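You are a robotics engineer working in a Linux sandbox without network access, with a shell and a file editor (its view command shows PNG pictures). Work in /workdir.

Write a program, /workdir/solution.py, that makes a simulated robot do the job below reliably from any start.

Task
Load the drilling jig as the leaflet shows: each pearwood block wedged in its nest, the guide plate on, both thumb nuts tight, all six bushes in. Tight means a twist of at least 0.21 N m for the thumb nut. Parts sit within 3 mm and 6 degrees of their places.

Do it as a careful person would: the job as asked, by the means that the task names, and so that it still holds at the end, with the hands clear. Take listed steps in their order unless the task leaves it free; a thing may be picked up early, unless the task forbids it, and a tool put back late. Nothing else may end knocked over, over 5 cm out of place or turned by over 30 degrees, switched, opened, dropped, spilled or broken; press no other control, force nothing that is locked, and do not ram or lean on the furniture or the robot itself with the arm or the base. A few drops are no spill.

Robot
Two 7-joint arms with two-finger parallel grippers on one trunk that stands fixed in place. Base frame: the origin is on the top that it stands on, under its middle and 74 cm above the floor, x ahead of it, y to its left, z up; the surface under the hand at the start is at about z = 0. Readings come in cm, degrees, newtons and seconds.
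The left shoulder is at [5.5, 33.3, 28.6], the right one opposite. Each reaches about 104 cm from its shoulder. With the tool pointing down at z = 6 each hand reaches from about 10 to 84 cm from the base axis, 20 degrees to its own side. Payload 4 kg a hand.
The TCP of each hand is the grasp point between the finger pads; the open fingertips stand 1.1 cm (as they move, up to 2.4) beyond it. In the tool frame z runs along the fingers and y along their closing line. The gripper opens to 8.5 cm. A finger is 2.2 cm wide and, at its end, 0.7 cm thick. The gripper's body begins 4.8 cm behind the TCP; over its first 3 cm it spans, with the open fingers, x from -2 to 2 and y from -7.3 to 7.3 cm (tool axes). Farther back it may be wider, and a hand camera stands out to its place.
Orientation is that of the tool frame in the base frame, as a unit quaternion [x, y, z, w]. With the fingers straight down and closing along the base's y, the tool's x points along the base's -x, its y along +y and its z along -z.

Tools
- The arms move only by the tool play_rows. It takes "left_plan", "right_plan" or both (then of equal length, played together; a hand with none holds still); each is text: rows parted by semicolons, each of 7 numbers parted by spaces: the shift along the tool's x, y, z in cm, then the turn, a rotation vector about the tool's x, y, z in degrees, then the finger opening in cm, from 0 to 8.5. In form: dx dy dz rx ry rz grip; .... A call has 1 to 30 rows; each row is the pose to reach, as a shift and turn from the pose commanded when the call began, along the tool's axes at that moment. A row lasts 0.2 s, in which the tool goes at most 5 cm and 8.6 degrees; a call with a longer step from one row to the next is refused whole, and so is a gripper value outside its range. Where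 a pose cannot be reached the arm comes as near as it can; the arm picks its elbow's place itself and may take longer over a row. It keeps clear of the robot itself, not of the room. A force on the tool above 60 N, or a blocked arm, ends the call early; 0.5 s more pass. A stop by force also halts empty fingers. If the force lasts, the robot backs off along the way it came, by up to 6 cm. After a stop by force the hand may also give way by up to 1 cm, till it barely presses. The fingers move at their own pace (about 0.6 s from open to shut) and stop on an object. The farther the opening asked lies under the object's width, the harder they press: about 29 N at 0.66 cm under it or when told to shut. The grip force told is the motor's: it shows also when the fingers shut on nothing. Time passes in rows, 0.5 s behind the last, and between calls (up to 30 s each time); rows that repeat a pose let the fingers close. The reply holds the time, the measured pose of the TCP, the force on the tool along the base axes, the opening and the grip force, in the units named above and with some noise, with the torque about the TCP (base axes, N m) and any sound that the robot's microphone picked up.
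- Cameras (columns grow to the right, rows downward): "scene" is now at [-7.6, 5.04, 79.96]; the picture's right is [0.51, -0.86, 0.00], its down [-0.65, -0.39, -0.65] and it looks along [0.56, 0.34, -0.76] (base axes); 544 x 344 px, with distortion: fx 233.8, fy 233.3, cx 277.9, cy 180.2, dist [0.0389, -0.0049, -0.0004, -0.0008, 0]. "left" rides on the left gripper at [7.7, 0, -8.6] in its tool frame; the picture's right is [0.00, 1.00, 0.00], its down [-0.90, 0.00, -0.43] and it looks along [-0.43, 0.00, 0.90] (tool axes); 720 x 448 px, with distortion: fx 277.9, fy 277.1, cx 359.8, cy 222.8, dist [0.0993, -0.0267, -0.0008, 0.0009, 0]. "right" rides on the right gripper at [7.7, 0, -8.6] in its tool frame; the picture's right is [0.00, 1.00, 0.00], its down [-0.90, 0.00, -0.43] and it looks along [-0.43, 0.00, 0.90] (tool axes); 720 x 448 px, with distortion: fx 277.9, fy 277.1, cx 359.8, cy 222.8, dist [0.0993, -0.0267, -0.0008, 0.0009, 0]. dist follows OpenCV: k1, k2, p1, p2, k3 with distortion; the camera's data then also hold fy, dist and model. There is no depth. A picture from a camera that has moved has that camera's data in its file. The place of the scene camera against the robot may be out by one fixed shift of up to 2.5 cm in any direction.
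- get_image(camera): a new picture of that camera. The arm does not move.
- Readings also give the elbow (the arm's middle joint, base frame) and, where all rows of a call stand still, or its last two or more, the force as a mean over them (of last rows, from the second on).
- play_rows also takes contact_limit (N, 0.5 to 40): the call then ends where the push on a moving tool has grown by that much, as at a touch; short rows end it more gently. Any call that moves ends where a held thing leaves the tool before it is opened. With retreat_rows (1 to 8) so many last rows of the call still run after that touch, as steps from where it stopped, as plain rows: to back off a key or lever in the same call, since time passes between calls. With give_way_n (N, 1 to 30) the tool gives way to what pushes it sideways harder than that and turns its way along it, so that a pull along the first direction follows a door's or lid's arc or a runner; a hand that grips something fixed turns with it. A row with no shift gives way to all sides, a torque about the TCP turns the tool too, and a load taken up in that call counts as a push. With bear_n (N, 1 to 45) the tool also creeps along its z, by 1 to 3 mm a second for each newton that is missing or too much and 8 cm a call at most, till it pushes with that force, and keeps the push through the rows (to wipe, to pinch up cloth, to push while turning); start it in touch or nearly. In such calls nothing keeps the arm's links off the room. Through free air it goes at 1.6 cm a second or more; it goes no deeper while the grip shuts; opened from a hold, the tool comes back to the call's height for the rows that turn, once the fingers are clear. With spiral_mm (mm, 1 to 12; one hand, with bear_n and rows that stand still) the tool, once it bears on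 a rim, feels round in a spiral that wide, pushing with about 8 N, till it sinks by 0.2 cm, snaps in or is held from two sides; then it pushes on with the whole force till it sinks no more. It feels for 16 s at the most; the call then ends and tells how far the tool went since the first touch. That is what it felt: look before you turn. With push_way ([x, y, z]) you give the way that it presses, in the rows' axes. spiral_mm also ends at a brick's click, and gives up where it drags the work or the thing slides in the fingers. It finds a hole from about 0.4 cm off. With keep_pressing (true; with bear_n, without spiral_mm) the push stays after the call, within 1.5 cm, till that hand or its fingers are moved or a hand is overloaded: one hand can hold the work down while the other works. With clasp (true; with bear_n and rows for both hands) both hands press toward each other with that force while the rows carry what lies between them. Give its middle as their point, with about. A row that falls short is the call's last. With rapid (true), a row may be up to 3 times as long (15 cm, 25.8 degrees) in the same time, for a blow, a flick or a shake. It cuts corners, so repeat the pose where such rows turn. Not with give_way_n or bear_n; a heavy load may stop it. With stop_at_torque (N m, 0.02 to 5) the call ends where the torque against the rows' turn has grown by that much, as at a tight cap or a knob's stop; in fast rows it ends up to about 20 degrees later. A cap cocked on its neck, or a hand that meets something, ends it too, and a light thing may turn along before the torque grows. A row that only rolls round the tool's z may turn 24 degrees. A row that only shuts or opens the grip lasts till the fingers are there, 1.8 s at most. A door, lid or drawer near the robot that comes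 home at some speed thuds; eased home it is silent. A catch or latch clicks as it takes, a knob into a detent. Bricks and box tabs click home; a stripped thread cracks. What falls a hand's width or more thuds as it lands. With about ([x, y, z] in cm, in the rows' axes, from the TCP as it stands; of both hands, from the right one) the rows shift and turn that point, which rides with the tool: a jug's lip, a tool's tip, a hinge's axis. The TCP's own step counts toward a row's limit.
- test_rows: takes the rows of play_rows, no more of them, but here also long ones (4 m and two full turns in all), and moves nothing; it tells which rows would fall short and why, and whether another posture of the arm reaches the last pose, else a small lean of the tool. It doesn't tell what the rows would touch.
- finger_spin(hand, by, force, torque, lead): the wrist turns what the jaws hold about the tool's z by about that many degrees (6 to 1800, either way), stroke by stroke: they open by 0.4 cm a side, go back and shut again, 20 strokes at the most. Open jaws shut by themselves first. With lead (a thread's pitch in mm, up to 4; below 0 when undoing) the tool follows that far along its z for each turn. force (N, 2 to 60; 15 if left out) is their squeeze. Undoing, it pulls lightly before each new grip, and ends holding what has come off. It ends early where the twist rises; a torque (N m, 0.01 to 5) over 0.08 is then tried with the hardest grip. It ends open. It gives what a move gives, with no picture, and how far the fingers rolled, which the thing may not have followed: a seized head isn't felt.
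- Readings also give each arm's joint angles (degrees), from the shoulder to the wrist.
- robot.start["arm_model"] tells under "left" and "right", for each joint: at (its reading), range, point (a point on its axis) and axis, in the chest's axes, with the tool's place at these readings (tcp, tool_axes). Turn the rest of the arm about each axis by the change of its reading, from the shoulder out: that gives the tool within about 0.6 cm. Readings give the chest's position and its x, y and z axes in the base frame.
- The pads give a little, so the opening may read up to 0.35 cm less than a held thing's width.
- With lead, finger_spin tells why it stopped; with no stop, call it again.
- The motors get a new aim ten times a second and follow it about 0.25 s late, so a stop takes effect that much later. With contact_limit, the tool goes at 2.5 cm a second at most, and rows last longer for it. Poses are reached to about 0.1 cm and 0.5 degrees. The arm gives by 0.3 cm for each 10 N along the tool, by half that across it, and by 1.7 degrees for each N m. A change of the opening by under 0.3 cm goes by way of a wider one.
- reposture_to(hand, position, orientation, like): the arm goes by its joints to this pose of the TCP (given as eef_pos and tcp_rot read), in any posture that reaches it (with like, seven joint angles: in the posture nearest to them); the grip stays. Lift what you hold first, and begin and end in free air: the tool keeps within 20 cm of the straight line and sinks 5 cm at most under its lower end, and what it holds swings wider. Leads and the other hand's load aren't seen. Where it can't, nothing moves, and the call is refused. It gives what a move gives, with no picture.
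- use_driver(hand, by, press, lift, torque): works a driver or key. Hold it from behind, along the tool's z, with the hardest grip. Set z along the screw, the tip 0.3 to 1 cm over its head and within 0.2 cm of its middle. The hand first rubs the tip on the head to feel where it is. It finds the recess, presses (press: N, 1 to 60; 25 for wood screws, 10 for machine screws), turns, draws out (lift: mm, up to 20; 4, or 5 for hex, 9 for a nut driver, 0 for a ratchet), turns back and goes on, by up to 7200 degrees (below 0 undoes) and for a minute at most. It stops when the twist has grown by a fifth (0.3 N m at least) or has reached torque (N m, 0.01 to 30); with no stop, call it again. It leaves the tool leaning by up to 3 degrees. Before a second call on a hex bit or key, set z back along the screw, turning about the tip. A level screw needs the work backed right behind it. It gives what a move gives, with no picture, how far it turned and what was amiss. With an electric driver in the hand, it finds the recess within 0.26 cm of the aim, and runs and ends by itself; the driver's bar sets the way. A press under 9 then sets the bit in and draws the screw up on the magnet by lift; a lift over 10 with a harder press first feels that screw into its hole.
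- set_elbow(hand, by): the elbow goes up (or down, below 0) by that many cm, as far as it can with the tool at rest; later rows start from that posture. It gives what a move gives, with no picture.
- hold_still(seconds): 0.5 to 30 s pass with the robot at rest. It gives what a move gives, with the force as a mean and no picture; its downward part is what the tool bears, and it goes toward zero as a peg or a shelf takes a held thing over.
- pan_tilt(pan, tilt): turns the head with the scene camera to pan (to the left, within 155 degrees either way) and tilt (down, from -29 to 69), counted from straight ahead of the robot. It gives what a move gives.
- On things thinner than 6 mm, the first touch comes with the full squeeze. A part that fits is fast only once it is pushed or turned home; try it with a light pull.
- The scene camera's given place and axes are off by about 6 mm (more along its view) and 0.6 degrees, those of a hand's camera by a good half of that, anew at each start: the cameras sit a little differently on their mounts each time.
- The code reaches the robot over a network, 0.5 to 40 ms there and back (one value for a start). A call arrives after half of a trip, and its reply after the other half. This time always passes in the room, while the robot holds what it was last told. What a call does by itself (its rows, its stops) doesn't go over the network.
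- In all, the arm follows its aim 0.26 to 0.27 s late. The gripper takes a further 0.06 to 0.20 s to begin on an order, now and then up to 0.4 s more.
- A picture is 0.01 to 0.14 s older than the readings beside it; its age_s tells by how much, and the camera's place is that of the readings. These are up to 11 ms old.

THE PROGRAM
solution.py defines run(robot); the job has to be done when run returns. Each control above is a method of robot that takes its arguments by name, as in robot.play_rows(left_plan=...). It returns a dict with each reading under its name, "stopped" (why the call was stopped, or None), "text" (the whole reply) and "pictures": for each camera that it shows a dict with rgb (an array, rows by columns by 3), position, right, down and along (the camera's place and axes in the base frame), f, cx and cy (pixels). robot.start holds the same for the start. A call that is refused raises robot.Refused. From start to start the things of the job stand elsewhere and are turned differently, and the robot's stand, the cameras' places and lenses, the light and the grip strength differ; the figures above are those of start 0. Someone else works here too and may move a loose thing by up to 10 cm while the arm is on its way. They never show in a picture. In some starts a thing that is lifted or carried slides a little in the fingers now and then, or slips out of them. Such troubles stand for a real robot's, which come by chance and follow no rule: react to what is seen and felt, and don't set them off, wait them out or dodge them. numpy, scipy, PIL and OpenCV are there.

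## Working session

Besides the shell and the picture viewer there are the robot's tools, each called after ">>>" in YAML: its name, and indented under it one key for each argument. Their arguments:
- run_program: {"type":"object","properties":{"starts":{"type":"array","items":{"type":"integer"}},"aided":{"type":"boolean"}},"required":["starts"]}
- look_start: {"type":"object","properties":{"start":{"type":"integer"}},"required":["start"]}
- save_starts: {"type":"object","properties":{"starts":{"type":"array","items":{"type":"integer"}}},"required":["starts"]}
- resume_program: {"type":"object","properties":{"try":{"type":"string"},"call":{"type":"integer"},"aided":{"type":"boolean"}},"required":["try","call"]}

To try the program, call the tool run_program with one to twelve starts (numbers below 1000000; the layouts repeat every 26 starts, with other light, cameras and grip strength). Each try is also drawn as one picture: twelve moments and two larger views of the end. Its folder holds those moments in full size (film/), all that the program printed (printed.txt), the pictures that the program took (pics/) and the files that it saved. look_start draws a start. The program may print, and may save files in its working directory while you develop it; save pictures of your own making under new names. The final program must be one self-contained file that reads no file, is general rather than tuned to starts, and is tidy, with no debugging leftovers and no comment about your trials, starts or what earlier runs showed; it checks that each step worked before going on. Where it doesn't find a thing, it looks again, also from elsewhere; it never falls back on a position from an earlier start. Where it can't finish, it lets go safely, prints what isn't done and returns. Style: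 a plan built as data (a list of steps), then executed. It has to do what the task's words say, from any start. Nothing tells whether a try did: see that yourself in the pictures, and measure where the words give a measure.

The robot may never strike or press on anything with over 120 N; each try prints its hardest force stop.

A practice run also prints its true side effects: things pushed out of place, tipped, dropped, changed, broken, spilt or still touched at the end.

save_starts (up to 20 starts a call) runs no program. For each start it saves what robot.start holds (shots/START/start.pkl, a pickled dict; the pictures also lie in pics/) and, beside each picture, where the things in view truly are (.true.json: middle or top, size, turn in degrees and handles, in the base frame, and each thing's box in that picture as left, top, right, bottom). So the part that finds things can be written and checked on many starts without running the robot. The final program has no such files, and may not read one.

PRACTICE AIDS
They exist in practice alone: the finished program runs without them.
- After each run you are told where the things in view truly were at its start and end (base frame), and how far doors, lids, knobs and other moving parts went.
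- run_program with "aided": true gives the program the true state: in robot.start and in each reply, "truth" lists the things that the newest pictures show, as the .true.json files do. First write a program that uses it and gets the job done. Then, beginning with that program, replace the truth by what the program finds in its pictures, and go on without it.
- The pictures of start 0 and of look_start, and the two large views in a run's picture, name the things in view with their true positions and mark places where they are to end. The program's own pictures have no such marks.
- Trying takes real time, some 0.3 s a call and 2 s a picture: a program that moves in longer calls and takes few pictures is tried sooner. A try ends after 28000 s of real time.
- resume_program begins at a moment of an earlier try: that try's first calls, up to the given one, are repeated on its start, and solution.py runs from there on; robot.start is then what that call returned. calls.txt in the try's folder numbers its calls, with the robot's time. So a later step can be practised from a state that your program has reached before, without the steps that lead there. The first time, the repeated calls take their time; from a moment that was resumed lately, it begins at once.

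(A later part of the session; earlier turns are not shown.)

```bash
cd /workdir; cat src/c_fit.py src/d_find.py
```

```text
# ---------------------------------------------------------------- pictures and edge fitting

def sample(image, uv):
    """The image's values at an array of pixel positions."""
    flat = uv.reshape(-1, 2).astype(np.float32)
    n = len(flat)
    flat = np.pad(flat, ((0, -n % 512 if n else 512), (0, 0))).reshape(-1, 512, 2)
    values = cv2.remap(image, flat, None, cv2.INTER_LINEAR, borderMode=cv2.BORDER_REPLICATE)
    return values.reshape(-1, *image.shape[2:])[:n].reshape(uv.shape[:-1] + image.shape[2:])


def gradients(rgb):
    """The edges' size (relative change per pixel) and twice the angle of their normal."""
    dx, dy = (cv2.Scharr(rgb, cv2.CV_32F, *order, scale=1 / 32) for order in ((1, 0), (0, 1)))
    a, b = (dx * dx - dy * dy).mean(2), (2 * dx * dy).mean(2)
    return np.hypot(a, b) ** 0.5 / (rgb.mean(2) + 75), np.arctan2(b, a)


class Camera:
    """What all pictures of the hand camera share: its place on the hand and the bench's colour in it."""

    def __init__(self):
        self.error = np.zeros(6)
        self.bench = np.full(3, 150.0)

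    def mount(self):
        return MOUNT @ nudged(np.eye(4), self.error)


class View:
    def __init__(self, picture, opening, camera):
        self.camera = camera
        self.rgb = cv2.GaussianBlur(picture['rgb'].astype(np.float32), (0, 0), 0.6)
        u, _, vt = np.linalg.svd(np.array([picture['right'], picture['down'], picture['along']], float).T)
        self.tool = pose(u @ vt, picture['position']) @ inverse(MOUNT)
        self.focal = np.array([picture['f'], picture.get('fy', picture['f'])])
        self.centre = np.array([picture['cx'], picture['cy']])
        self.dist = np.array(picture.get('dist', np.zeros(5)), float)
        self.size = np.array(self.rgb.shape[1::-1])
        self.hand = Thing('hand', self.tool, hand_shape(opening, with_camera=False))
        self.strengths = {}
        self.update()

    @cached_property
    def clear(self):
        """One where the hand does not cover the picture."""
        mask = np.zeros(self.rgb.shape[:2], np.uint8)
        mask[3:-3, 3:-3] = 1
        lattice = np.array(list(itertools.product((-1, 0, 1), repeat=3)))
        for box in self.hand.shape.boxes:
            uv = self.project(carry(self.tool, box[:3] + lattice * (box[3:] + 0.2)))
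            cv2.fillConvexPoly(mask, cv2.convexHull(np.round(uv).astype(np.int32)), 0)
        return mask.astype(np.float32)

    def strength(self, shrink):
        """How near each pixel of the shrunk picture is to an edge, for eight directions of the edge's normal."""
        if shrink not in self.strengths:
            size, direction = gradients(cv2.resize(self.rgb, tuple(self.size // shrink), interpolation=cv2.INTER_AREA))
            size = size * (size > 0.75 * cv2.dilate(size, np.ones((2, 2))))
            distinct, maps = size ** 2 / (size ** 2 + 0.02 ** 2), []
            for k in range(8):
                match = (distinct * np.maximum(np.cos(direction - k * np.pi / 4), 0) ** 2).astype(np.float32)
                maps.append(cv2.GaussianBlur(0.5 * match + 0.5 * cv2.dilate(match, np.ones((3, 3))), (0, 0), 0.6))
            self.strengths[shrink] = (255 * np.array(maps)).astype(np.uint8)
        return self.strengths[shrink]

    def update(self):
        self.T = self.tool @ self.camera.mount()
        self.eye = self.T[:3, 3]

    def project(self, points):
        """Pixel positions; points far outside the field of view land outside the picture."""
        q = (points - self.eye) @ self.T[:3, :3]
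        depth = np.maximum(q[..., 2], 1e-3)
        x, y = q[..., 0] / depth, q[..., 1] / depth
        k1, k2, p1, p2, k3 = self.dist
        rr = np.minimum(x * x + y * y, 2.4)
        gain = 1 + rr * (k1 + rr * (k2 + rr * k3))
        xy = np.clip(x * y, -2, 2)
        u = x * gain + 2 * p1 * xy + p2 * (rr + 2 * np.minimum(x * x, 2.4))
        v = y * gain + 2 * p2 * xy + p1 * (rr + 2 * np.minimum(y * y, 2.4))
        return np.clip(np.stack([u, v], -1), -9, 9) * self.focal + self.centre

    def inside(self, uv, border=4):
        return ((uv > border) & (uv < self.size - 1 - border)).all(-1)

    def sees(self, points, things=(), in_hand=False):
        """Which points are in the picture and hidden neither by the hand nor by the things."""
        uv = self.project(points)
        seen = self.inside(uv) if in_hand else sample(self.clear, uv) > 0.99
        for thing, grow in [(self.hand, -0.06)] * in_hand + [(t, -0.02) for t in things]:
            if seen.any():
                seen[seen] = ~thing.hides(points[seen], self.eye, grow)
        return seen

    def edges(self, thing, others=(), in_hand=False):
        """The thing's visible edge points and tangents, in its own frame."""
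        points, tangents = thing.shape.outline(carry(inverse(thing.T), self.eye))
        placed = carry(thing.T, points)
        seen = self.sees(placed, [thing, *others], in_hand)
        seen &= np.abs((unit(placed - self.eye) * (tangents @ thing.T[:3, :3].T)).sum(1)) < 0.97
        return points[seen], tangents[seen]

    def normals(self, points, tangents):
        uv = self.project(points)
        along = unit(self.project(points + 0.02 * tangents) - uv)
        return uv, along[..., ::-1] * (-1, 1)

    def find_edges(self, uv, normal, window):
        """Looks along each normal for an edge: its offset in pixels and how distinct it is (0 to 1)."""
        offsets = np.arange(-window - 1.5, window + 1.51, 0.5)
        line = uv[:, None] + offsets[:, None] * normal[:, None]
        along = normal[:, None, ::-1] * (-1, 1)
        strip = [sample(self.rgb, line + k * along) for k in (-1, 0, 1)]
        profile = sum(strip) / 3
        level = 1.5 + 0.02 * profile.mean(2)[:, 1:-1]
        across = np.sqrt(((profile[:, 2:] - profile[:, :-2]) ** 2).mean(2)) / level
        lengthwise = np.sqrt(((strip[2] - strip[0])[:, 1:-1] ** 2).mean(2)) / (2 * level)
        before, here, after = across[:, :-2], across[:, 1:-1], across[:, 2:]
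        offsets = offsets[2:-2]
        clear = np.maximum(here - 1.2 * lengthwise[:, 1:-1], 0)
        merit = (here >= before) * (here > after) * np.sqrt(clear) * np.exp(-0.8 * (offsets / window) ** 2)
        pick = np.arange(len(uv)), merit.argmax(1)
        bend = np.minimum(before[pick] - 2 * here[pick] + after[pick], -1e-6)
        offset = offsets[pick[1]] + np.clip(0.25 * (before[pick] - after[pick]) / bend, -0.3, 0.3)
        return offset, (merit[pick] > 0) * clear[pick] ** 2 / (clear[pick] ** 2 + 1)


FREE = np.array([0.1, 0.1, 0.1, 1, 1, 1])          # weights that hold a pose to its first guess
FIXED = np.full(6, 1e9)
ON_BENCH = np.array([0.1, 0.1, 1e7, 1e9, 1e9, 1])
HELD = np.array([2e3, 2e3, 30, 1e4, 1e4, 1e4])
MOUNT_WEIGHT = np.array([10, 10, 10, 3e4, 3e4, 3e4])


def fit(thing, views, others=(), windows=(5, 3, 2, 1.5), hold=FREE, in_hand=False, calibrate=False):
    """Moves the thing (and, to calibrate, the camera's mount) till its edges lie on the pictures' edges.

    Sets and returns the share of its visible edges that the pictures bear out."""
    moved = np.zeros(6)
    thing.score = thing.seen = 0
    for stage, window in enumerate(windows):
        if stage in (0, len(windows) // 2):
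            edges = [view.edges(thing, others, in_hand) for view in views]
        matches = []
        for view, (points, tangents) in zip(views, edges):
            if len(points) > 3:
                uv, normal = view.normals(carry(thing.T, points), tangents @ thing.T[:3, :3].T)
                offset, weight = view.find_edges(uv, normal, window)
                matches.append((view, points, uv + offset[:, None] * normal, normal, weight))
        if not matches:
            return 0
        weight = np.concatenate([m[4] for m in matches])
        for _ in range(3):
            rows, misses = [], []
            for view, points, target, normal, _ in matches:
                placed = carry(thing.T, points)
                q = (placed - view.eye) @ view.T[:3, :3]
                g = np.c_[normal, -(normal * q[:, :2]).sum(1) / q[:, 2]] * (view.focal[0] / q[:, 2:])
                gw = g @ view.T[:3, :3].T
                rows.append(np.c_[gw, np.cross(placed - thing.at, gw), -g, -np.cross(q, g)])
                misses.append(((target - view.project(placed)) * normal).sum(1))
            n = 12 if calibrate else 6
            J, miss = np.vstack(rows)[:, :n], np.concatenate(misses)
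            w = weight / (1 + (miss / (0.35 * window)) ** 2)
            prior = np.r_[hold, MOUNT_WEIGHT][:n]
            offset = np.r_[moved, views[0].camera.error][:n]
            step = np.linalg.solve(J.T @ (J * w[:, None]) + np.diag(prior), J.T @ (w * miss) - prior * offset)
            thing.T = nudged(thing.T, step)
            moved += step[:6]
            if calibrate:
                views[0].camera.error += step[6:]
                for view in views:
                    view.update()
    thing.seen = len(miss)
    thing.score = float(np.mean(weight * np.exp(-0.5 * (miss / 0.8) ** 2)))
    return thing.score


# ---------------------------------------------------------------- finding things

# For each part: log(green/red), log(blue/green) and log brightness against the bench, and their spreads.
COLOURS = {
    'block': ((-0.49, -0.53, -0.4), (0.11, 0.17, 0.9)),
    'wedge': ((0.40, 0.47, -0.6), (0.16, 0.15, 0.9)),
    'nut': ((-0.24, -0.88, -0.3), (0.16, 0.32, 0.9)),
    'large bush': ((0.04, 0.08, -1.0), (0.10, 0.11, 0.5)),
    'small bush': ((0.01, 0.02, -0.2), (0.10, 0.13, 0.9)),
}
OUTLINES = {'block': (1.2, 3.4), 'wedge': (0.4, 2.4), 'nut': (0.8, 1.8),
            'large bush': (1.0, 2.0), 'small bush': (0.6, 1.3)}    # how far from its middle a part's outline runs


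def tints(rgb, camera):
    r, g, b = np.moveaxis(np.log((rgb + 4) / (camera.bench + 4).astype(np.float32)), -1, 0)
    return g - r, b - g, (r + g + b) / 3


def colour_match(kind, tint):
    return np.exp(-0.5 * sum(((value - middle) / spread) ** 2 for value, middle, spread in zip(tint, *COLOURS[kind])))


class Grid:
    """A rectangular patch of the bench, in square cells."""

    def __init__(self, low, high, cell):
        self.low, self.cell = np.array(low[:2], float), cell
        self.shape = tuple(np.ceil((np.array(high[:2]) - self.low) / cell).astype(int))

    def place(self, i, j, z):
        return np.stack(np.broadcast_arrays(self.low[0] + i * self.cell, self.low[1] + j * self.cell, z), -1)

    def points(self, z):
        return self.place(*np.indices(self.shape), z)

    def index(self, points):
        ij = np.clip(np.rint((points[..., :2] - self.low) / self.cell), 0, np.array(self.shape) - 1).astype(int)
        return ij[..., 0], ij[..., 1]


class Overview:
    """Pictures laid flat over the bench, so that they can be compared at any height."""
    PLANE = 1.2

    def __init__(self, views, low, high, kinds):
        self.views, self.grid, self.kinds = views, Grid(low, high, 0.2), list(kinds)
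        points = self.grid.points(self.PLANE)
        self.flats = [self.flatten(view, points) for view in views]

    def flatten(self, view, points):
        uv = view.project(points)
        rgb = sample(cv2.GaussianBlur(view.rgb, (0, 0), 0.7), uv)
        weight = cv2.erode(sample(view.clear, uv), np.ones((3, 3))) * (25 / np.linalg.norm(points - view.eye, axis=2)) ** 2
        size, direction = gradients(rgb)
        size = np.maximum(size - 0.6 * cv2.GaussianBlur(size, (0, 0), 3), 0)
        distinct = size ** 2 / (size ** 2 + 0.02 ** 2)
        tint = tints(rgb, view.camera)
        solid = (cv2.morphologyEx((distinct > 0.4).astype(np.uint8), cv2.MORPH_CLOSE, np.ones((4, 4))) > 0)
        solid |= (np.hypot(*tint[:2]) > 0.2) | (tint[2] < -1.2)
        _, patch = cv2.connectedComponents((~solid).astype(np.uint8), connectivity=4)
        solid |= np.bincount(patch.ravel())[patch] * self.grid.cell ** 2 < 20
        layers = [np.ones_like(size), solid, distinct * np.cos(direction), distinct * np.sin(direction)]
        facing = [distinct * np.maximum(np.cos(direction - k * np.pi / 2), 0) for k in range(4)]
        for kind in self.kinds:
            near, far = np.array(OUTLINES[kind]) / self.grid.cell
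            enclosed, n = 0, int(far) + 1
            for k in range(8):
                ray, way = np.zeros((2 * n + 1, 2 * n + 1), np.uint8), turn(EZ, 45 * k)[:2, 0]
                cv2.line(ray, *(tuple(np.rint(n + r * way).astype(int)) for r in (near, far)), 1)
                enclosed = enclosed + np.sqrt(cv2.dilate(facing[k % 4], ray, borderValue=0)) / 8
            colour = cv2.GaussianBlur(colour_match(kind, tint), (0, 0), 0.25 * (near + far) / 1.5)
            layers.append(colour * enclosed ** (4 if 'bush' in kind else 1))
        return (np.dstack(layers) * weight[..., None]).astype(np.float16)

    def at(self, z):
        """Averages over the pictures, at height z: not bench, edge direction (two layers), and a layer for each kind."""
        total = 0
        for view, flat in zip(self.views, self.flats):
            scale = (view.eye[2] - self.PLANE) / max(view.eye[2] - z, 1)
            i, j = (1 - scale) * (view.eye[:2] - self.grid.low) / self.grid.cell
            total = total + cv2.warpAffine(flat.astype(np.float32), np.array([[scale, 0, j], [0, scale, i]]),
                                           flat.shape[1::-1], flags=cv2.INTER_LINEAR | cv2.WARP_INVERSE_MAP)
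        return total[..., 1:] / (total[..., :1] + 0.03)

    def peaks(self, scores, count, apart):
        """The best cells of a stack of score maps that lie apart from each other, as (score, layer, i, j)."""
        best, found = scores.max(0), []
        for _ in range(count):
            i, j = np.unravel_index(best.argmax(), best.shape)
            found.append((best[i, j], scores[:, i, j].argmax(), i, j))
            cv2.circle(best, (int(j), int(i)), round(apart), -1, -1)
        return found

    def large_things(self, kind, count, z=0.0, turned=90):
        """Likely poses of a level thing, from the match of its level edges at each turn."""
        shape = SHAPES[kind]
        level = (np.abs(shape.tangents[:, 2]) < 0.01) & (shape.points[:, 2] >= 0)
        points, tangents = shape.points[level], shape.tangents[level]
        heights = np.round(points[:, 2], 1)
        cell, rows, columns = 2 * self.grid.cell, self.grid.shape[0] // 2, self.grid.shape[1] // 2
        size = [fft.next_fast_len(n + int(shape.radius / cell)) for n in (rows, columns)]
        fields = {}
        for height in np.unique(heights):
            field = cv2.GaussianBlur(self.at(z + height)[..., 1:3], (0, 0), 1.2)[::2, ::2]
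            fields[height] = fft.fft2(field[..., 0] + 1j * field[..., 1], size)
        yaws = np.arange(-turned, turned, min(60 / shape.radius ** 1.2, 10))
        scores = np.zeros((len(yaws), rows, columns), np.float32)
        for k, yaw in enumerate(yaws):
            R, product = turn(EZ, yaw), 0
            ij, along = np.rint(points @ R.T / cell).astype(int), tangents @ R.T
            for height, field in fields.items():
                pattern, m = np.zeros(size, np.complex64), heights == height
                np.add.at(pattern, (ij[m, 0], ij[m, 1]), (along[m, 0] - 1j * along[m, 1]) ** 2)
                product = product + field * fft.fft2(pattern).conj()
            scores[k] = fft.ifft2(product).real[:rows, :columns] / len(points)
        return [Thing(kind, pose(turn(EZ, yaws[k]), self.grid.place(2 * i, 2 * j, z)))
                for _, k, i, j in self.peaks(scores, count, 1.5 / cell)]

    def spots(self, heights, count):
        """For each kind, the places where a part of that kind may have its middle."""
        layers = np.array([self.at(z)[..., 3:] for z in heights])
        return {kind: [(score, self.grid.place(i, j, heights[k]))
                       for score, k, i, j in self.peaks(layers[..., n], count, 0.8 * OUTLINES[kind][1] / self.grid.cell + 2)]
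                for n, kind in enumerate(self.kinds)}


def attitudes(kind, resting):
    """The ways a part may be turned: those in which it rests on a level top, or else those in which it leans."""
    if kind == 'block':
        tilts = [(EX, 0, 90), (EX, 90, 180)] if resting else [(EX, 22, 360), (EX, 45, 360), (EX, 68, 360)]
    elif kind == 'wedge':
        tilts = ([(EY, 0, 180), (EY, 90, 360), (EX, 90, 360), (EY, 180, 180)] if resting else
                 [(axis, tilt, 360) for axis in (EX, EY) for tilt in (25, 60, 120, 155)])
    else:
        tilts = ([(EX, 0, 1), (EX, 90, 360), (EX, 180, 1)] if resting else
                 [(EX, tilt, 360) for tilt in (20, 42, 66, 114, 138, 160)])
    step = (15 if resting else 20) if kind in ('block', 'wedge') else 30
    return [turn(EZ, yaw) @ turn(axis, tilt) for axis, tilt, period in tilts for yaw in range(0, period, step)]


def best_views(at, views, others, count=4):
    """The nearest pictures that show a place."""
    probes = at + np.array([(0.8, 0, 0.4), (-0.8, 0, 0.4), (0, 0.8, 0.4), (0, -0.8, 0.4)])
    shares = [view.sees(probes, others).mean() for view in views]
    order = np.argsort([np.linalg.norm(view.eye - at) / (share + 0.01) for view, share in zip(views, shares)])
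    return [views[k] for k in order[:count] if shares[k] > 0.3]


def match(kind, at, turns, views, others, levels):
    """Tries each turn of a part at all places near `at`; returns the parts so placed, best first."""
    steps = np.arange(-1, 1.01, 0.2)
    places = at + np.stack(np.meshgrid(steps, steps, np.arange(-1.2, 1.21, 0.2)), -1).reshape(-1, 3)
    tables = []
    for view in views:
        shrink = 2 if np.linalg.norm(view.eye - at) < 19 else 1
        strength = view.strength(shrink)
        moves = np.rint((view.project(places) - view.project(at)) / shrink).astype(np.int32)
        moves, which = np.unique(moves[:, 1] * strength.shape[2] + moves[:, 0], return_inverse=True)
        tables.append((view, shrink, strength, moves, which))
    parts = []
    for R in turns:
        part, total, count = Thing(kind, pose(R, at)), np.zeros(len(places)), 20
        for view, shrink, strength, moves, which in tables:
            points, tangents = view.edges(part, others)
            uv, normal = view.normals(carry(part.T, points[::2]), tangents[::2] @ R.T)
            u, v = np.rint((uv.T + 0.5) / shrink - 0.5).astype(np.int32)
            k = np.rint(np.arctan2(normal[:, 1], normal[:, 0]) * 8 / np.pi).astype(np.int32) % 8
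            cells = (k * strength.shape[1] + v) * strength.shape[2] + u
            total += strength.take(moves[:, None] + cells, mode='clip').sum(1)[which] / 255
            count += len(cells)
        bottom = places[:, 2] - part.shape.depth(R)
        total *= (bottom > -0.3) * np.where(np.abs(bottom[:, None] - levels).min(1) < 0.21, 1, 0.8)
        part.T, part.score = pose(R, places[total.argmax()]), total.max() / count
        parts.append(part)
    return sorted(parts, key=lambda part: -part.score)


def colour_share(part, views, others):
    """How well the pictures show the part's colour where it is thought to be."""
    points = carry(part.T, 0.75 * part.shape.skin[::7])
    values = [colour_match(part.kind, tints(sample(view.rgb, view.project(points[view.sees(points, others)])), view.camera))
              for view in views]
    return np.concatenate(values).sum() / (1 + sum(map(len, values)))


def in_the_way(at, views, things):
    """The things that may hide something near a place."""
    probes = at + np.array(list(itertools.product((-2, 0, 2), (-2, 0, 2), (-1, 1))), float)
    return [thing for thing in things if any(thing.hides(probes, view.eye, 0.8).any() for view in views)]


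def weigh(part, views, others, hold=FREE):
    """Fits the part, and weighs the fit by its colour and by the amount of evidence."""
    fit(part, views, others, (3, 2, 1.5), hold)
    part.score *= colour_share(part, views, others) ** 0.4 * part.seen / (part.seen + 25)
    return part


def rate(part, views, others, hold=FREE):
    """Fits a loose part, and also weighs whether it could lie so."""
    skin = weigh(part, views, others, hold).skin()[::2]
    gaps = np.min([skin[:, 2]] + [thing.distance(skin) for thing in others], axis=0)
    sunk = np.mean(gaps < (-0.6 if part.kind == 'nut' else -0.25))
    afloat = np.clip(gaps[skin[:, 2] < skin[:, 2].min() + 0.4].min() - 0.2, 0, 0.6)
    part.score *= np.exp(-4 * sunk - 0.7 * afloat)
    return part


def levels_near(kind, at, things):
    """The heights on which a part near `at` may rest; a nut's boss may sit in a hole."""
    levels = [0.0]
    for thing in things:
        skin = thing.skin()
        heights, counts = np.unique(skin[np.linalg.norm((skin - at)[:, :2], axis=1) < 1.3, 2].round(2), return_counts=True)
        levels += list(heights[counts > 14])
    return np.array(levels + [level - 0.5 for level in levels[1:] if kind == 'nut'])


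def identify(kind, at, views, things, thorough=False):
    """The pose of a part near `at` that suits the pictures best, or None if they do not show the place."""
    views = best_views(at, views, things)
    if not views:
        return None
    others = in_the_way(at, views, things)
    levels = levels_near(kind, at, others)
    guesses = match(kind, at, attitudes(kind, True), views, others, levels)[:3]
    if thorough:
        guesses += match(kind, at, attitudes(kind, False), views, others, levels)[:4]
    best = max((rate(part, views, others) for part in guesses), key=lambda part: part.score)
    if thorough and kind != 'block':
        reverse = rate(Thing(kind, best.T @ pose(turn(EY, 180))), views, others)
        best = max(best, reverse, key=lambda part: part.score)
    return levelled(best, views, others, levels)


def refit(part, views, others):
    """The pose near the given one that suits the pictures best, also if the part is a little shifted or tipped."""
    steps = np.diag([0.35, 0.35, 0.35, 0.12, 0.12, 0])[:3 if part.kind == 'plate' else 5]
    fits = [Thing(part.kind, nudged(part.T, step)) for step in (np.zeros(6), *steps, *-steps)]
    for guess in fits:
        fit(guess, views, others, (3, 2, 1.5, 1.5))
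    return max(fits, key=lambda guess: guess.score * (1.05 if guess is fits[0] else 1))


def held_pose(kind, held, view):
    """How a part lies between the fingers; it may have slid along the pads or turned about the closing line."""
    start, closing, fits = view.tool @ held, view.tool[:3, 1], []
    for slide, pitch in itertools.product((0, 0.3, 0.6, 0.9), (0, -8, 8, -18, 18)):
        part = Thing(kind, raised(pose(turn(closing, pitch) @ start[:3, :3], start[:3, 3]), -slide))
        score = fit(part, [view], (), (2.5, 2, 1.5), HELD, in_hand=True)
        fits.append((score * (0.8 if slide or pitch else 1), inverse(view.tool) @ part.T))
    score, seen = max(fits, key=lambda entry: entry[0])
    shift, pitch = (seen - held)[:3, 3] * (1, 0, 1), rotvec(seen[:3, :3] @ held[:3, :3].T)[1]
    if score < 0.25 or (np.linalg.norm(shift) < 0.2 and abs(pitch) < 4):
        return held
    return pose(turn(EY, pitch * (abs(pitch) >= 4)) @ held[:3, :3], held[:3, 3] + shift)


def levelled(part, views, others, levels):
    """The part put flat on what it stands on, if it is nearly so and the pictures agree."""
    R = part.T[:3, :3]
    up = min(RESTS[part.kind], key=lambda up: angle(R @ up, EZ))
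    if angle(R @ up, EZ) > 12:
        return part
    R = swing(R @ up, EZ) @ R
    heights = np.r_[levels + part.shape.depth(R), part.at[2]]
    z = heights[(np.abs(heights - part.at[2]) + np.r_[0 * levels, 0.25]).argmin()]
    flat = rate(Thing(part.kind, pose(R, (*part.at[:2], z))), views, others, hold=ON_BENCH)
    return flat if flat.score > 0.88 * part.score else part
```

```bash
cd /workdir; cat src/e_arm.py src/f_bench.py
```

```text
# ---------------------------------------------------------------- the arm

DOWN = np.diag([-1.0, 1.0, -1.0])
WRIST = 31.0                 # from the TCP back to the wrist's centre
WRIST_RANGE = (25.0, 68.0)   # how far from the shoulder the wrist may be
WRIST_AHEAD = 57.0           # how far ahead it may be, short of the wall
ROLL_RANGE = 140.0           # how far the camera may be turned from facing away from the shoulder


class Mishap(Exception):
    """Something did not go as expected; the step is taken up again from what can be seen."""


def tool_axes(outward, lean, roll):
    """Fingers down, swung by `lean` toward the bearing `outward`, with the camera `roll` from that bearing."""
    return turn(EZ, outward) @ turn(EY, -lean) @ turn(EZ, roll + 180) @ DOWN


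def lean_of(T):
    return np.degrees(np.arccos(np.clip(-T[..., 2, 2], -1, 1)))


def lean_cost(lean):
    return 0.35 * lean / 60 + 0.4 * (lean / 60) ** 4


def between(A, B, shift=4.5, degrees=8.0):
    """Evenly spaced poses from A (left out) to B."""
    spin = rotvec(A[:3, :3].T @ B[:3, :3])
    n = int(max(np.linalg.norm(B[:3, 3] - A[:3, 3]) / shift, np.linalg.norm(spin) / degrees) + 0.999) or 1
    return [pose(A[:3, :3] @ cv2.Rodrigues(np.radians(spin) * i / n)[0], A[:3, 3] + (B[:3, 3] - A[:3, 3]) * i / n)
            for i in range(1, n + 1)]


class Arm:
    """One arm, moved in absolute poses."""

    def __init__(self, robot, side):
        self.robot, self.side, self.camera = robot, side, Camera()
        self.foot = np.array([*robot.start['arm_model'][side]['point'][0][:2], 0.0])
        self.shoulder = self.foot + robot.start['chest position'][2] * EZ
        self.bias, self.grip, self.shunned = np.zeros(3), 8.5, []
        self.read(robot.start)
        self.bias = View(robot.start['pictures'][side], self.opening, self.camera).tool[:3, 3] - self.T[:3, 3]
        self.read(robot.start)

    def read(self, reply):
        self.reply = reply
        self.T = pose(Rotation.from_quat(reply[self.side + '_tcp_rot']).as_matrix(),
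                      np.array(reply[self.side + '_eef_pos']) + self.bias)
        self.opening, self.joints = reply[self.side + '_opening'], reply[self.side + '_joint angles']

    def call(self, control, **arguments):
        try:
            self.read(getattr(self.robot, control)(**arguments))
        except self.robot.Refused as refusal:
            raise Mishap(f'{control} was refused: {refusal}')
        return self.reply['stopped']

    def comfort(self, poses):
        """For an array of poses: zero where the arm is at ease, less toward its limits and -inf beyond them."""
        x, z, at = poses[:, :3, 0], poses[:, :3, 2], poses[:, :3, 3]
        wrist = at - WRIST * z - self.shoulder
        span = np.linalg.norm(wrist, axis=1)
        facing = x + z * x[:, 2:] / (1.000001 - z[:, 2:])
        roll = wrap(bearing(facing.T) - bearing(wrist.T))
        fine = (span > WRIST_RANGE[0]) & (span < WRIST_RANGE[1]) & (wrist[:, 0] + self.shoulder[0] < WRIST_AHEAD)
        fine &= (np.abs(roll) < ROLL_RANGE) & (np.hypot(*wrist.T[:2]) > 15)
        for T in self.shunned:
            alike = np.einsum('nij,ij->n', poses[:, :3, :3], T[:3, :3]) > 1 + 2 * np.cos(np.radians(12))
            fine &= ~alike | (np.linalg.norm(at - T[:3, 3], axis=1) > 2.5)
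        return np.where(fine, -0.15 * (roll / ROLL_RANGE) ** 2 - lean_cost(lean_of(poses)), -np.inf)

    def polar(self, T):
        """The pose as the arm takes it: the wrist's bearing and distance, height, two tilts and roll."""
        wrist = T[:3, 3] - WRIST * T[:3, 2] - self.foot
        local = turn(EZ, -bearing(wrist)) @ T[:3, :3]
        tilt = swing(-EZ, local[:, 2])
        return np.array([bearing(wrist), np.hypot(*wrist[:2]), T[2, 3], *rotvec(tilt)[:2], bearing(tilt.T @ local[:, 0])])

    def unpolar(self, q):
        R = turn(EZ, q[0]) @ cv2.Rodrigues(np.radians([q[3], q[4], 0]))[0] @ tool_axes(0, 0, q[5])
        at = self.foot + q[1] * turn(EZ, q[0])[:, 0] + WRIST * R[:, 2]
        return pose(R, (at[0], at[1], q[2]))

    def arc(self, A, B):
        """Poses from A to B (both included) that lead round the arm's foot and keep the wrist unwound."""
        a, b = self.polar(A), self.polar(B)
        n = 2 + int(np.linalg.norm((b - a) / (4, 4, 4, 6, 6, 7)))
        return [self.unpolar(q) for q in np.linspace(a, b, n)]

    def rows(self, poses):
        steps = [inverse(self.T) @ T for T in poses]
        text = '; '.join(' '.join('%.3f' % v for v in (*T[:3, 3], *rotvec(T[:3, :3]), self.grip)) for T in steps)
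        return {self.side + '_plan': text}

    def reaches(self, path):
        """Asks the robot whether it can follow the path; if not, its end is shunned from now on."""
        picks = np.unique(np.linspace(0, len(path) - 1, 24).round().astype(int))
        try:
            fine = 'fall short' not in self.robot.test_rows(**self.rows([path[k] for k in picks]))['text']
        except self.robot.Refused:
            fine = False
        if not fine:
            self.shunned.append(path[-1])
        return fine

    def play(self, poses, **options):
        """Plays the poses; returns why the robot stopped early, if it did."""
        todo = list(poses)
        while todo:
            rows = [self.T]
            while todo and len(rows) <= 30:
                rows += between(rows[-1], todo.pop(0), 4.9, 8.5)
            todo = rows[31:] + todo
            if self.call('play_rows', **self.rows(rows[1:31]), **options):
                return self.reply['stopped']
        return None

    def move(self, T, step=4.5, **options):
        return self.play(between(self.T, T, step), **options)

        self.grip = float(np.clip(opening, 0, 8.5))
        self.play([self.T])

    def settle(self, T, within=0.05, degrees=0.5, tries=5):
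        """Trims the pose until the readings agree with T."""
        for _ in range(tries):
            square = apart(T, self.T)[1] < degrees
            if square and np.linalg.norm((T - self.T)[:3, 3] * (1, 1, 0.4)) < within:
                break
            self.move(pose(self.T[:3, :3], T[:3, 3]) if square else T, 1.0)

    def press(self, force, **options):
        """Bears straight down with that force."""
        self.play([self.T] * 4, bear_n=force, push_way=[float(v) for v in -self.T[2, :3]], **options)

    def spin(self, degrees, lead, torque):
        """Turns what the fingers hold; tells whether the twist reached the torque."""
        self.call('finger_spin', hand=self.side, by=degrees, force=20, torque=torque, lead=lead)
        self.grip = self.opening
        return 'rose to the torque' in self.reply['text']

    def look(self):
        view = View(self.robot.get_image(camera=self.side)['pictures'][self.side], self.opening, self.camera)
        self.T = view.tool
        return view


# ---------------------------------------------------------------- what is known of the bench

BENCH_LOW, BENCH_HIGH = np.array([-2.0, -14.0]), np.array([72.0, 110.0])
FLOOR_PLAN = Grid(BENCH_LOW, BENCH_HIGH, 0.1)
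TIP_POINTS = [(x, y, z) for y, z, xs in ((0, 0, (-1.1, 0, 1.1)), (0.9, 0, (-1.1, 0, 1.1)), (1.5, -0.55, (-0.8, 0.8)))
              for x in xs]


def disc(cells):
    return cv2.getStructuringElement(cv2.MORPH_ELLIPSE, (2 * cells + 1, 2 * cells + 1))


def height_map(things, grid):
    heights = np.zeros(grid.shape, np.float32)
    pieces = [carry(thing.T, corners) for thing in things for corners in thing.shape.corners]
    for piece in sorted(pieces, key=lambda piece: piece[:, 2].max()):
        outline = np.rint((piece[:, 1::-1] - grid.low[::-1]) / grid.cell * 16).astype(np.int32)
        cv2.fillConvexPoly(heights, cv2.convexHull(outline), float(piece[:, 2].max()), shift=4)
    return heights


class Terrain:
    """The heights of all that stands on the bench, widened by a row of margins."""
    MARGINS = np.array([0, 0.1, 0.2, 0.3, 0.5, 1.0, 2.0])

    def __init__(self, things, clutter):
        layers = [np.maximum(height_map(things, FLOOR_PLAN), clutter)]
        for step in np.diff(self.MARGINS):
            kernel = np.ones((3, 3)) if len(layers) == 2 else disc(round(step / FLOOR_PLAN.cell))
            layers.append(cv2.dilate(layers[-1], kernel.astype(np.uint8)))
        self.heights = np.dstack(layers)

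    def gaps(self, T, points):
        """For each margin, how far the points stand above the terrain."""
        placed = carry(T, points)
        return (placed[:, 2:] - self.heights[FLOOR_PLAN.index(placed)]).min(0)

    def room(self, T, openings, gap):
        """How far the hand could stray sideways on its way straight down to T; below zero if it cannot get there."""
        gaps = np.min([self.gaps(T, hand_skin(round(opening, 1))) for opening in openings], axis=0)
        return np.r_[-1, self.MARGINS][np.sum(gaps >= gap)]

    def tip_room(self, poses, widths):
        """The same for the fingertips alone, in many poses at once."""
        tips = np.array([(x, side, side * y, z) for x, y, z in TIP_POINTS for side in (-1, 1)])
        local = np.stack(np.broadcast_arrays(tips[:, 0], tips[:, 1] * widths[:, None] / 2 + tips[:, 2],
                                             tips[:, 3] + fingertip(widths)[:, None]), 2)
        placed = local @ poses[:, :3, :3].transpose(0, 2, 1) + poses[:, None, :3, 3]
        gaps = (placed[..., 2:].astype(np.float32) - self.heights[FLOOR_PLAN.index(placed)]).min(1)
        return np.r_[-1, self.MARGINS][np.sum(gaps >= 0.12, axis=1)]

    def safe_height(self, T, points):
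        """The height of the tool from which on the points pass over everything, also over a part that has strayed."""
        return T[2, 3] + max(1.6 - self.gaps(T, points)[-1], 5.5 - T[2, 3] - (points @ T[2, :3]).min())

    def above(self, path, points):
        z = max(self.safe_height(T, points) for T in path)
        return [raised(T, max(z - T[2, 3], 0)) for T in path]


class Bench:
    def __init__(self, foot):
        self.foot = Thing('foot', pose(t=foot))
        self.jig, self.fixtures, self.parts, self.refuted = None, [self.foot], [], []
        self.clutter = np.zeros(FLOOR_PLAN.shape, np.float32)

    def things(self, *but):
        return [thing for thing in self.fixtures + self.parts if thing not in but]

    def loose(self, kind=None):
        return [part for part in self.parts if part.place is None and kind in (None, part.kind)]

    def terrain(self, *but, also=()):
        return Terrain(self.things(*but) + list(also), self.clutter)

    def best_fits(self, overview, kind, count, z=0.0, turned=90):
        guesses = overview.large_things(kind, count, z, turned)
        for guess in guesses:
            fit(guess, overview.views, self.fixtures, (5, 3, 2), ON_BENCH)
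            guess.score *= guess.seen / (guess.seen + len(guess.shape.points))
        return sorted((guess for guess in guesses if guess.score > 0.2), key=lambda guess: -guess.score)

    def find_jig(self, views):
        jig = Overview(views, BENCH_LOW, BENCH_HIGH, []).large_things('jig', 1)[0]
        if fit(jig, views, (), (8, 6, 4, 3, 2, 1.5, 1.5), ON_BENCH, calibrate=True) < 0.25:
            raise Mishap('the jig is not to be seen')
        self.jig, self.fixtures = jig, [self.foot, jig]

    def find_fixtures(self, overview):
        for kind, count, turned in (('leaflet', 2, 30), ('nut board', 1, 90), ('slot board', 1, 90)):
            for guess in self.best_fits(overview, kind, 8, turned=turned):
                if count and not np.any(height_map([guess], overview.grid) * height_map(self.fixtures, overview.grid)):
                    self.fixtures.append(guess)
                    count -= 1

    def find_plate(self, overview):
        guesses = [guess for z in (1.7, 0.5) for guess in self.best_fits(overview, 'plate', 2, z)]
        return sorted(guesses, key=lambda guess: -guess.score)[:1]

    def taken(self, at, found):
        """Whether a place lies within something known or behind a leaflet, or has been looked at in vain."""
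        for thing in self.things() + found:
            if thing.kind == 'leaflet':
                x, y, _ = carry(inverse(thing.T), at)
                if x > 0 and abs(y) < 21:
                    return True
            elif thing.distance(at[None])[0] < (-0.4 if thing in self.fixtures else 0.3):
                return True
        return any(np.linalg.norm(at - place) < 1 for place in self.refuted)

    def find_parts(self, kind, spots, views, count):
        """Up to so many new parts of a kind among the spots, best first."""
        found, kept, looks = [], [], 0
        for _, at in spots:
            if looks < 2 * count + 4 and not self.taken(at, found):
                looks += 1
                found += filter(None, [identify(kind, at, views, self.things())])
        for part in sorted(found, key=lambda part: -part.score):
            core = carry(part.T, 0.6 * part.shape.skin)
            if part.score > 0.12 and all(other.distance(core).min() > 0 for other in kept + self.parts):
                kept.append(part)
        return kept[:count]

    def find_clutter(self, overview):
        """Takes whatever else stands on the bench as a height map."""
        grid = overview.grid
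        known = cv2.dilate(height_map(self.things(), grid), disc(3)) > 0
        shaded = [thing for thing in self.things() if thing.kind in ('jig', 'plate', 'foot')]
        known |= cv2.dilate(height_map(shaded, grid), disc(15)) > 0
        heights = np.zeros(grid.shape, np.float32)
        for z in (1, 2, 3):
            solid = ((overview.at(z)[..., 0] > 0.8) & ~known).astype(np.uint8)
            _, patch = cv2.connectedComponents(cv2.morphologyEx(solid, cv2.MORPH_OPEN, disc(3)))
            heights[(patch > 0) & (np.bincount(patch.ravel())[patch] * grid.cell ** 2 > 7)] = z + 1.2
        self.clutter = heights[grid.index(FLOOR_PLAN.points(0))]

    def take_stock(self, views):
        overview = Overview(views, BENCH_LOW, BENCH_HIGH, KIT)
        self.find_fixtures(overview)
        self.parts = self.find_plate(overview)
        self.fixtures += [Thing('stand', plate.T) for plate in self.parts if plate.at[2] > 1.2]
        for kind, spots in overview.spots([1.2, 2.0, 2.8], 60).items():
            self.parts += self.find_parts(kind, spots, views, KIT[kind])
        self.find_clutter(overview)

    def free_spots(self, part, count=3):
        """Open places on the bench, within easy reach and not far from the part."""
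        grid = Grid(BENCH_LOW, BENCH_HIGH, 0.5)
        points = grid.points(0)
        busy = np.maximum(height_map(self.things(part), grid), self.clutter[FLOOR_PLAN.index(points)]) > 0
        for place in self.refuted:
            busy[grid.index(place)] = True
        free = ndimage.distance_transform_edt(~busy) * grid.cell
        reach = np.linalg.norm(points - self.foot.at, axis=2)
        merit = np.minimum(free, 7) - 0.05 * np.linalg.norm(points - part.at, axis=2) - 0.05 * np.abs(reach - 42)
        merit[(reach < 29) | (reach > 58) | (points[..., 0] < 10) | (points[..., 0] > 55) | (points[..., 1] < 10)] = -9
        spots = []
        for _ in range(count):
            spots.append(points[np.unravel_index(merit.argmax(), merit.shape)])
            merit[np.linalg.norm(points - spots[-1], axis=2) < 10] = -9
        return spots
```

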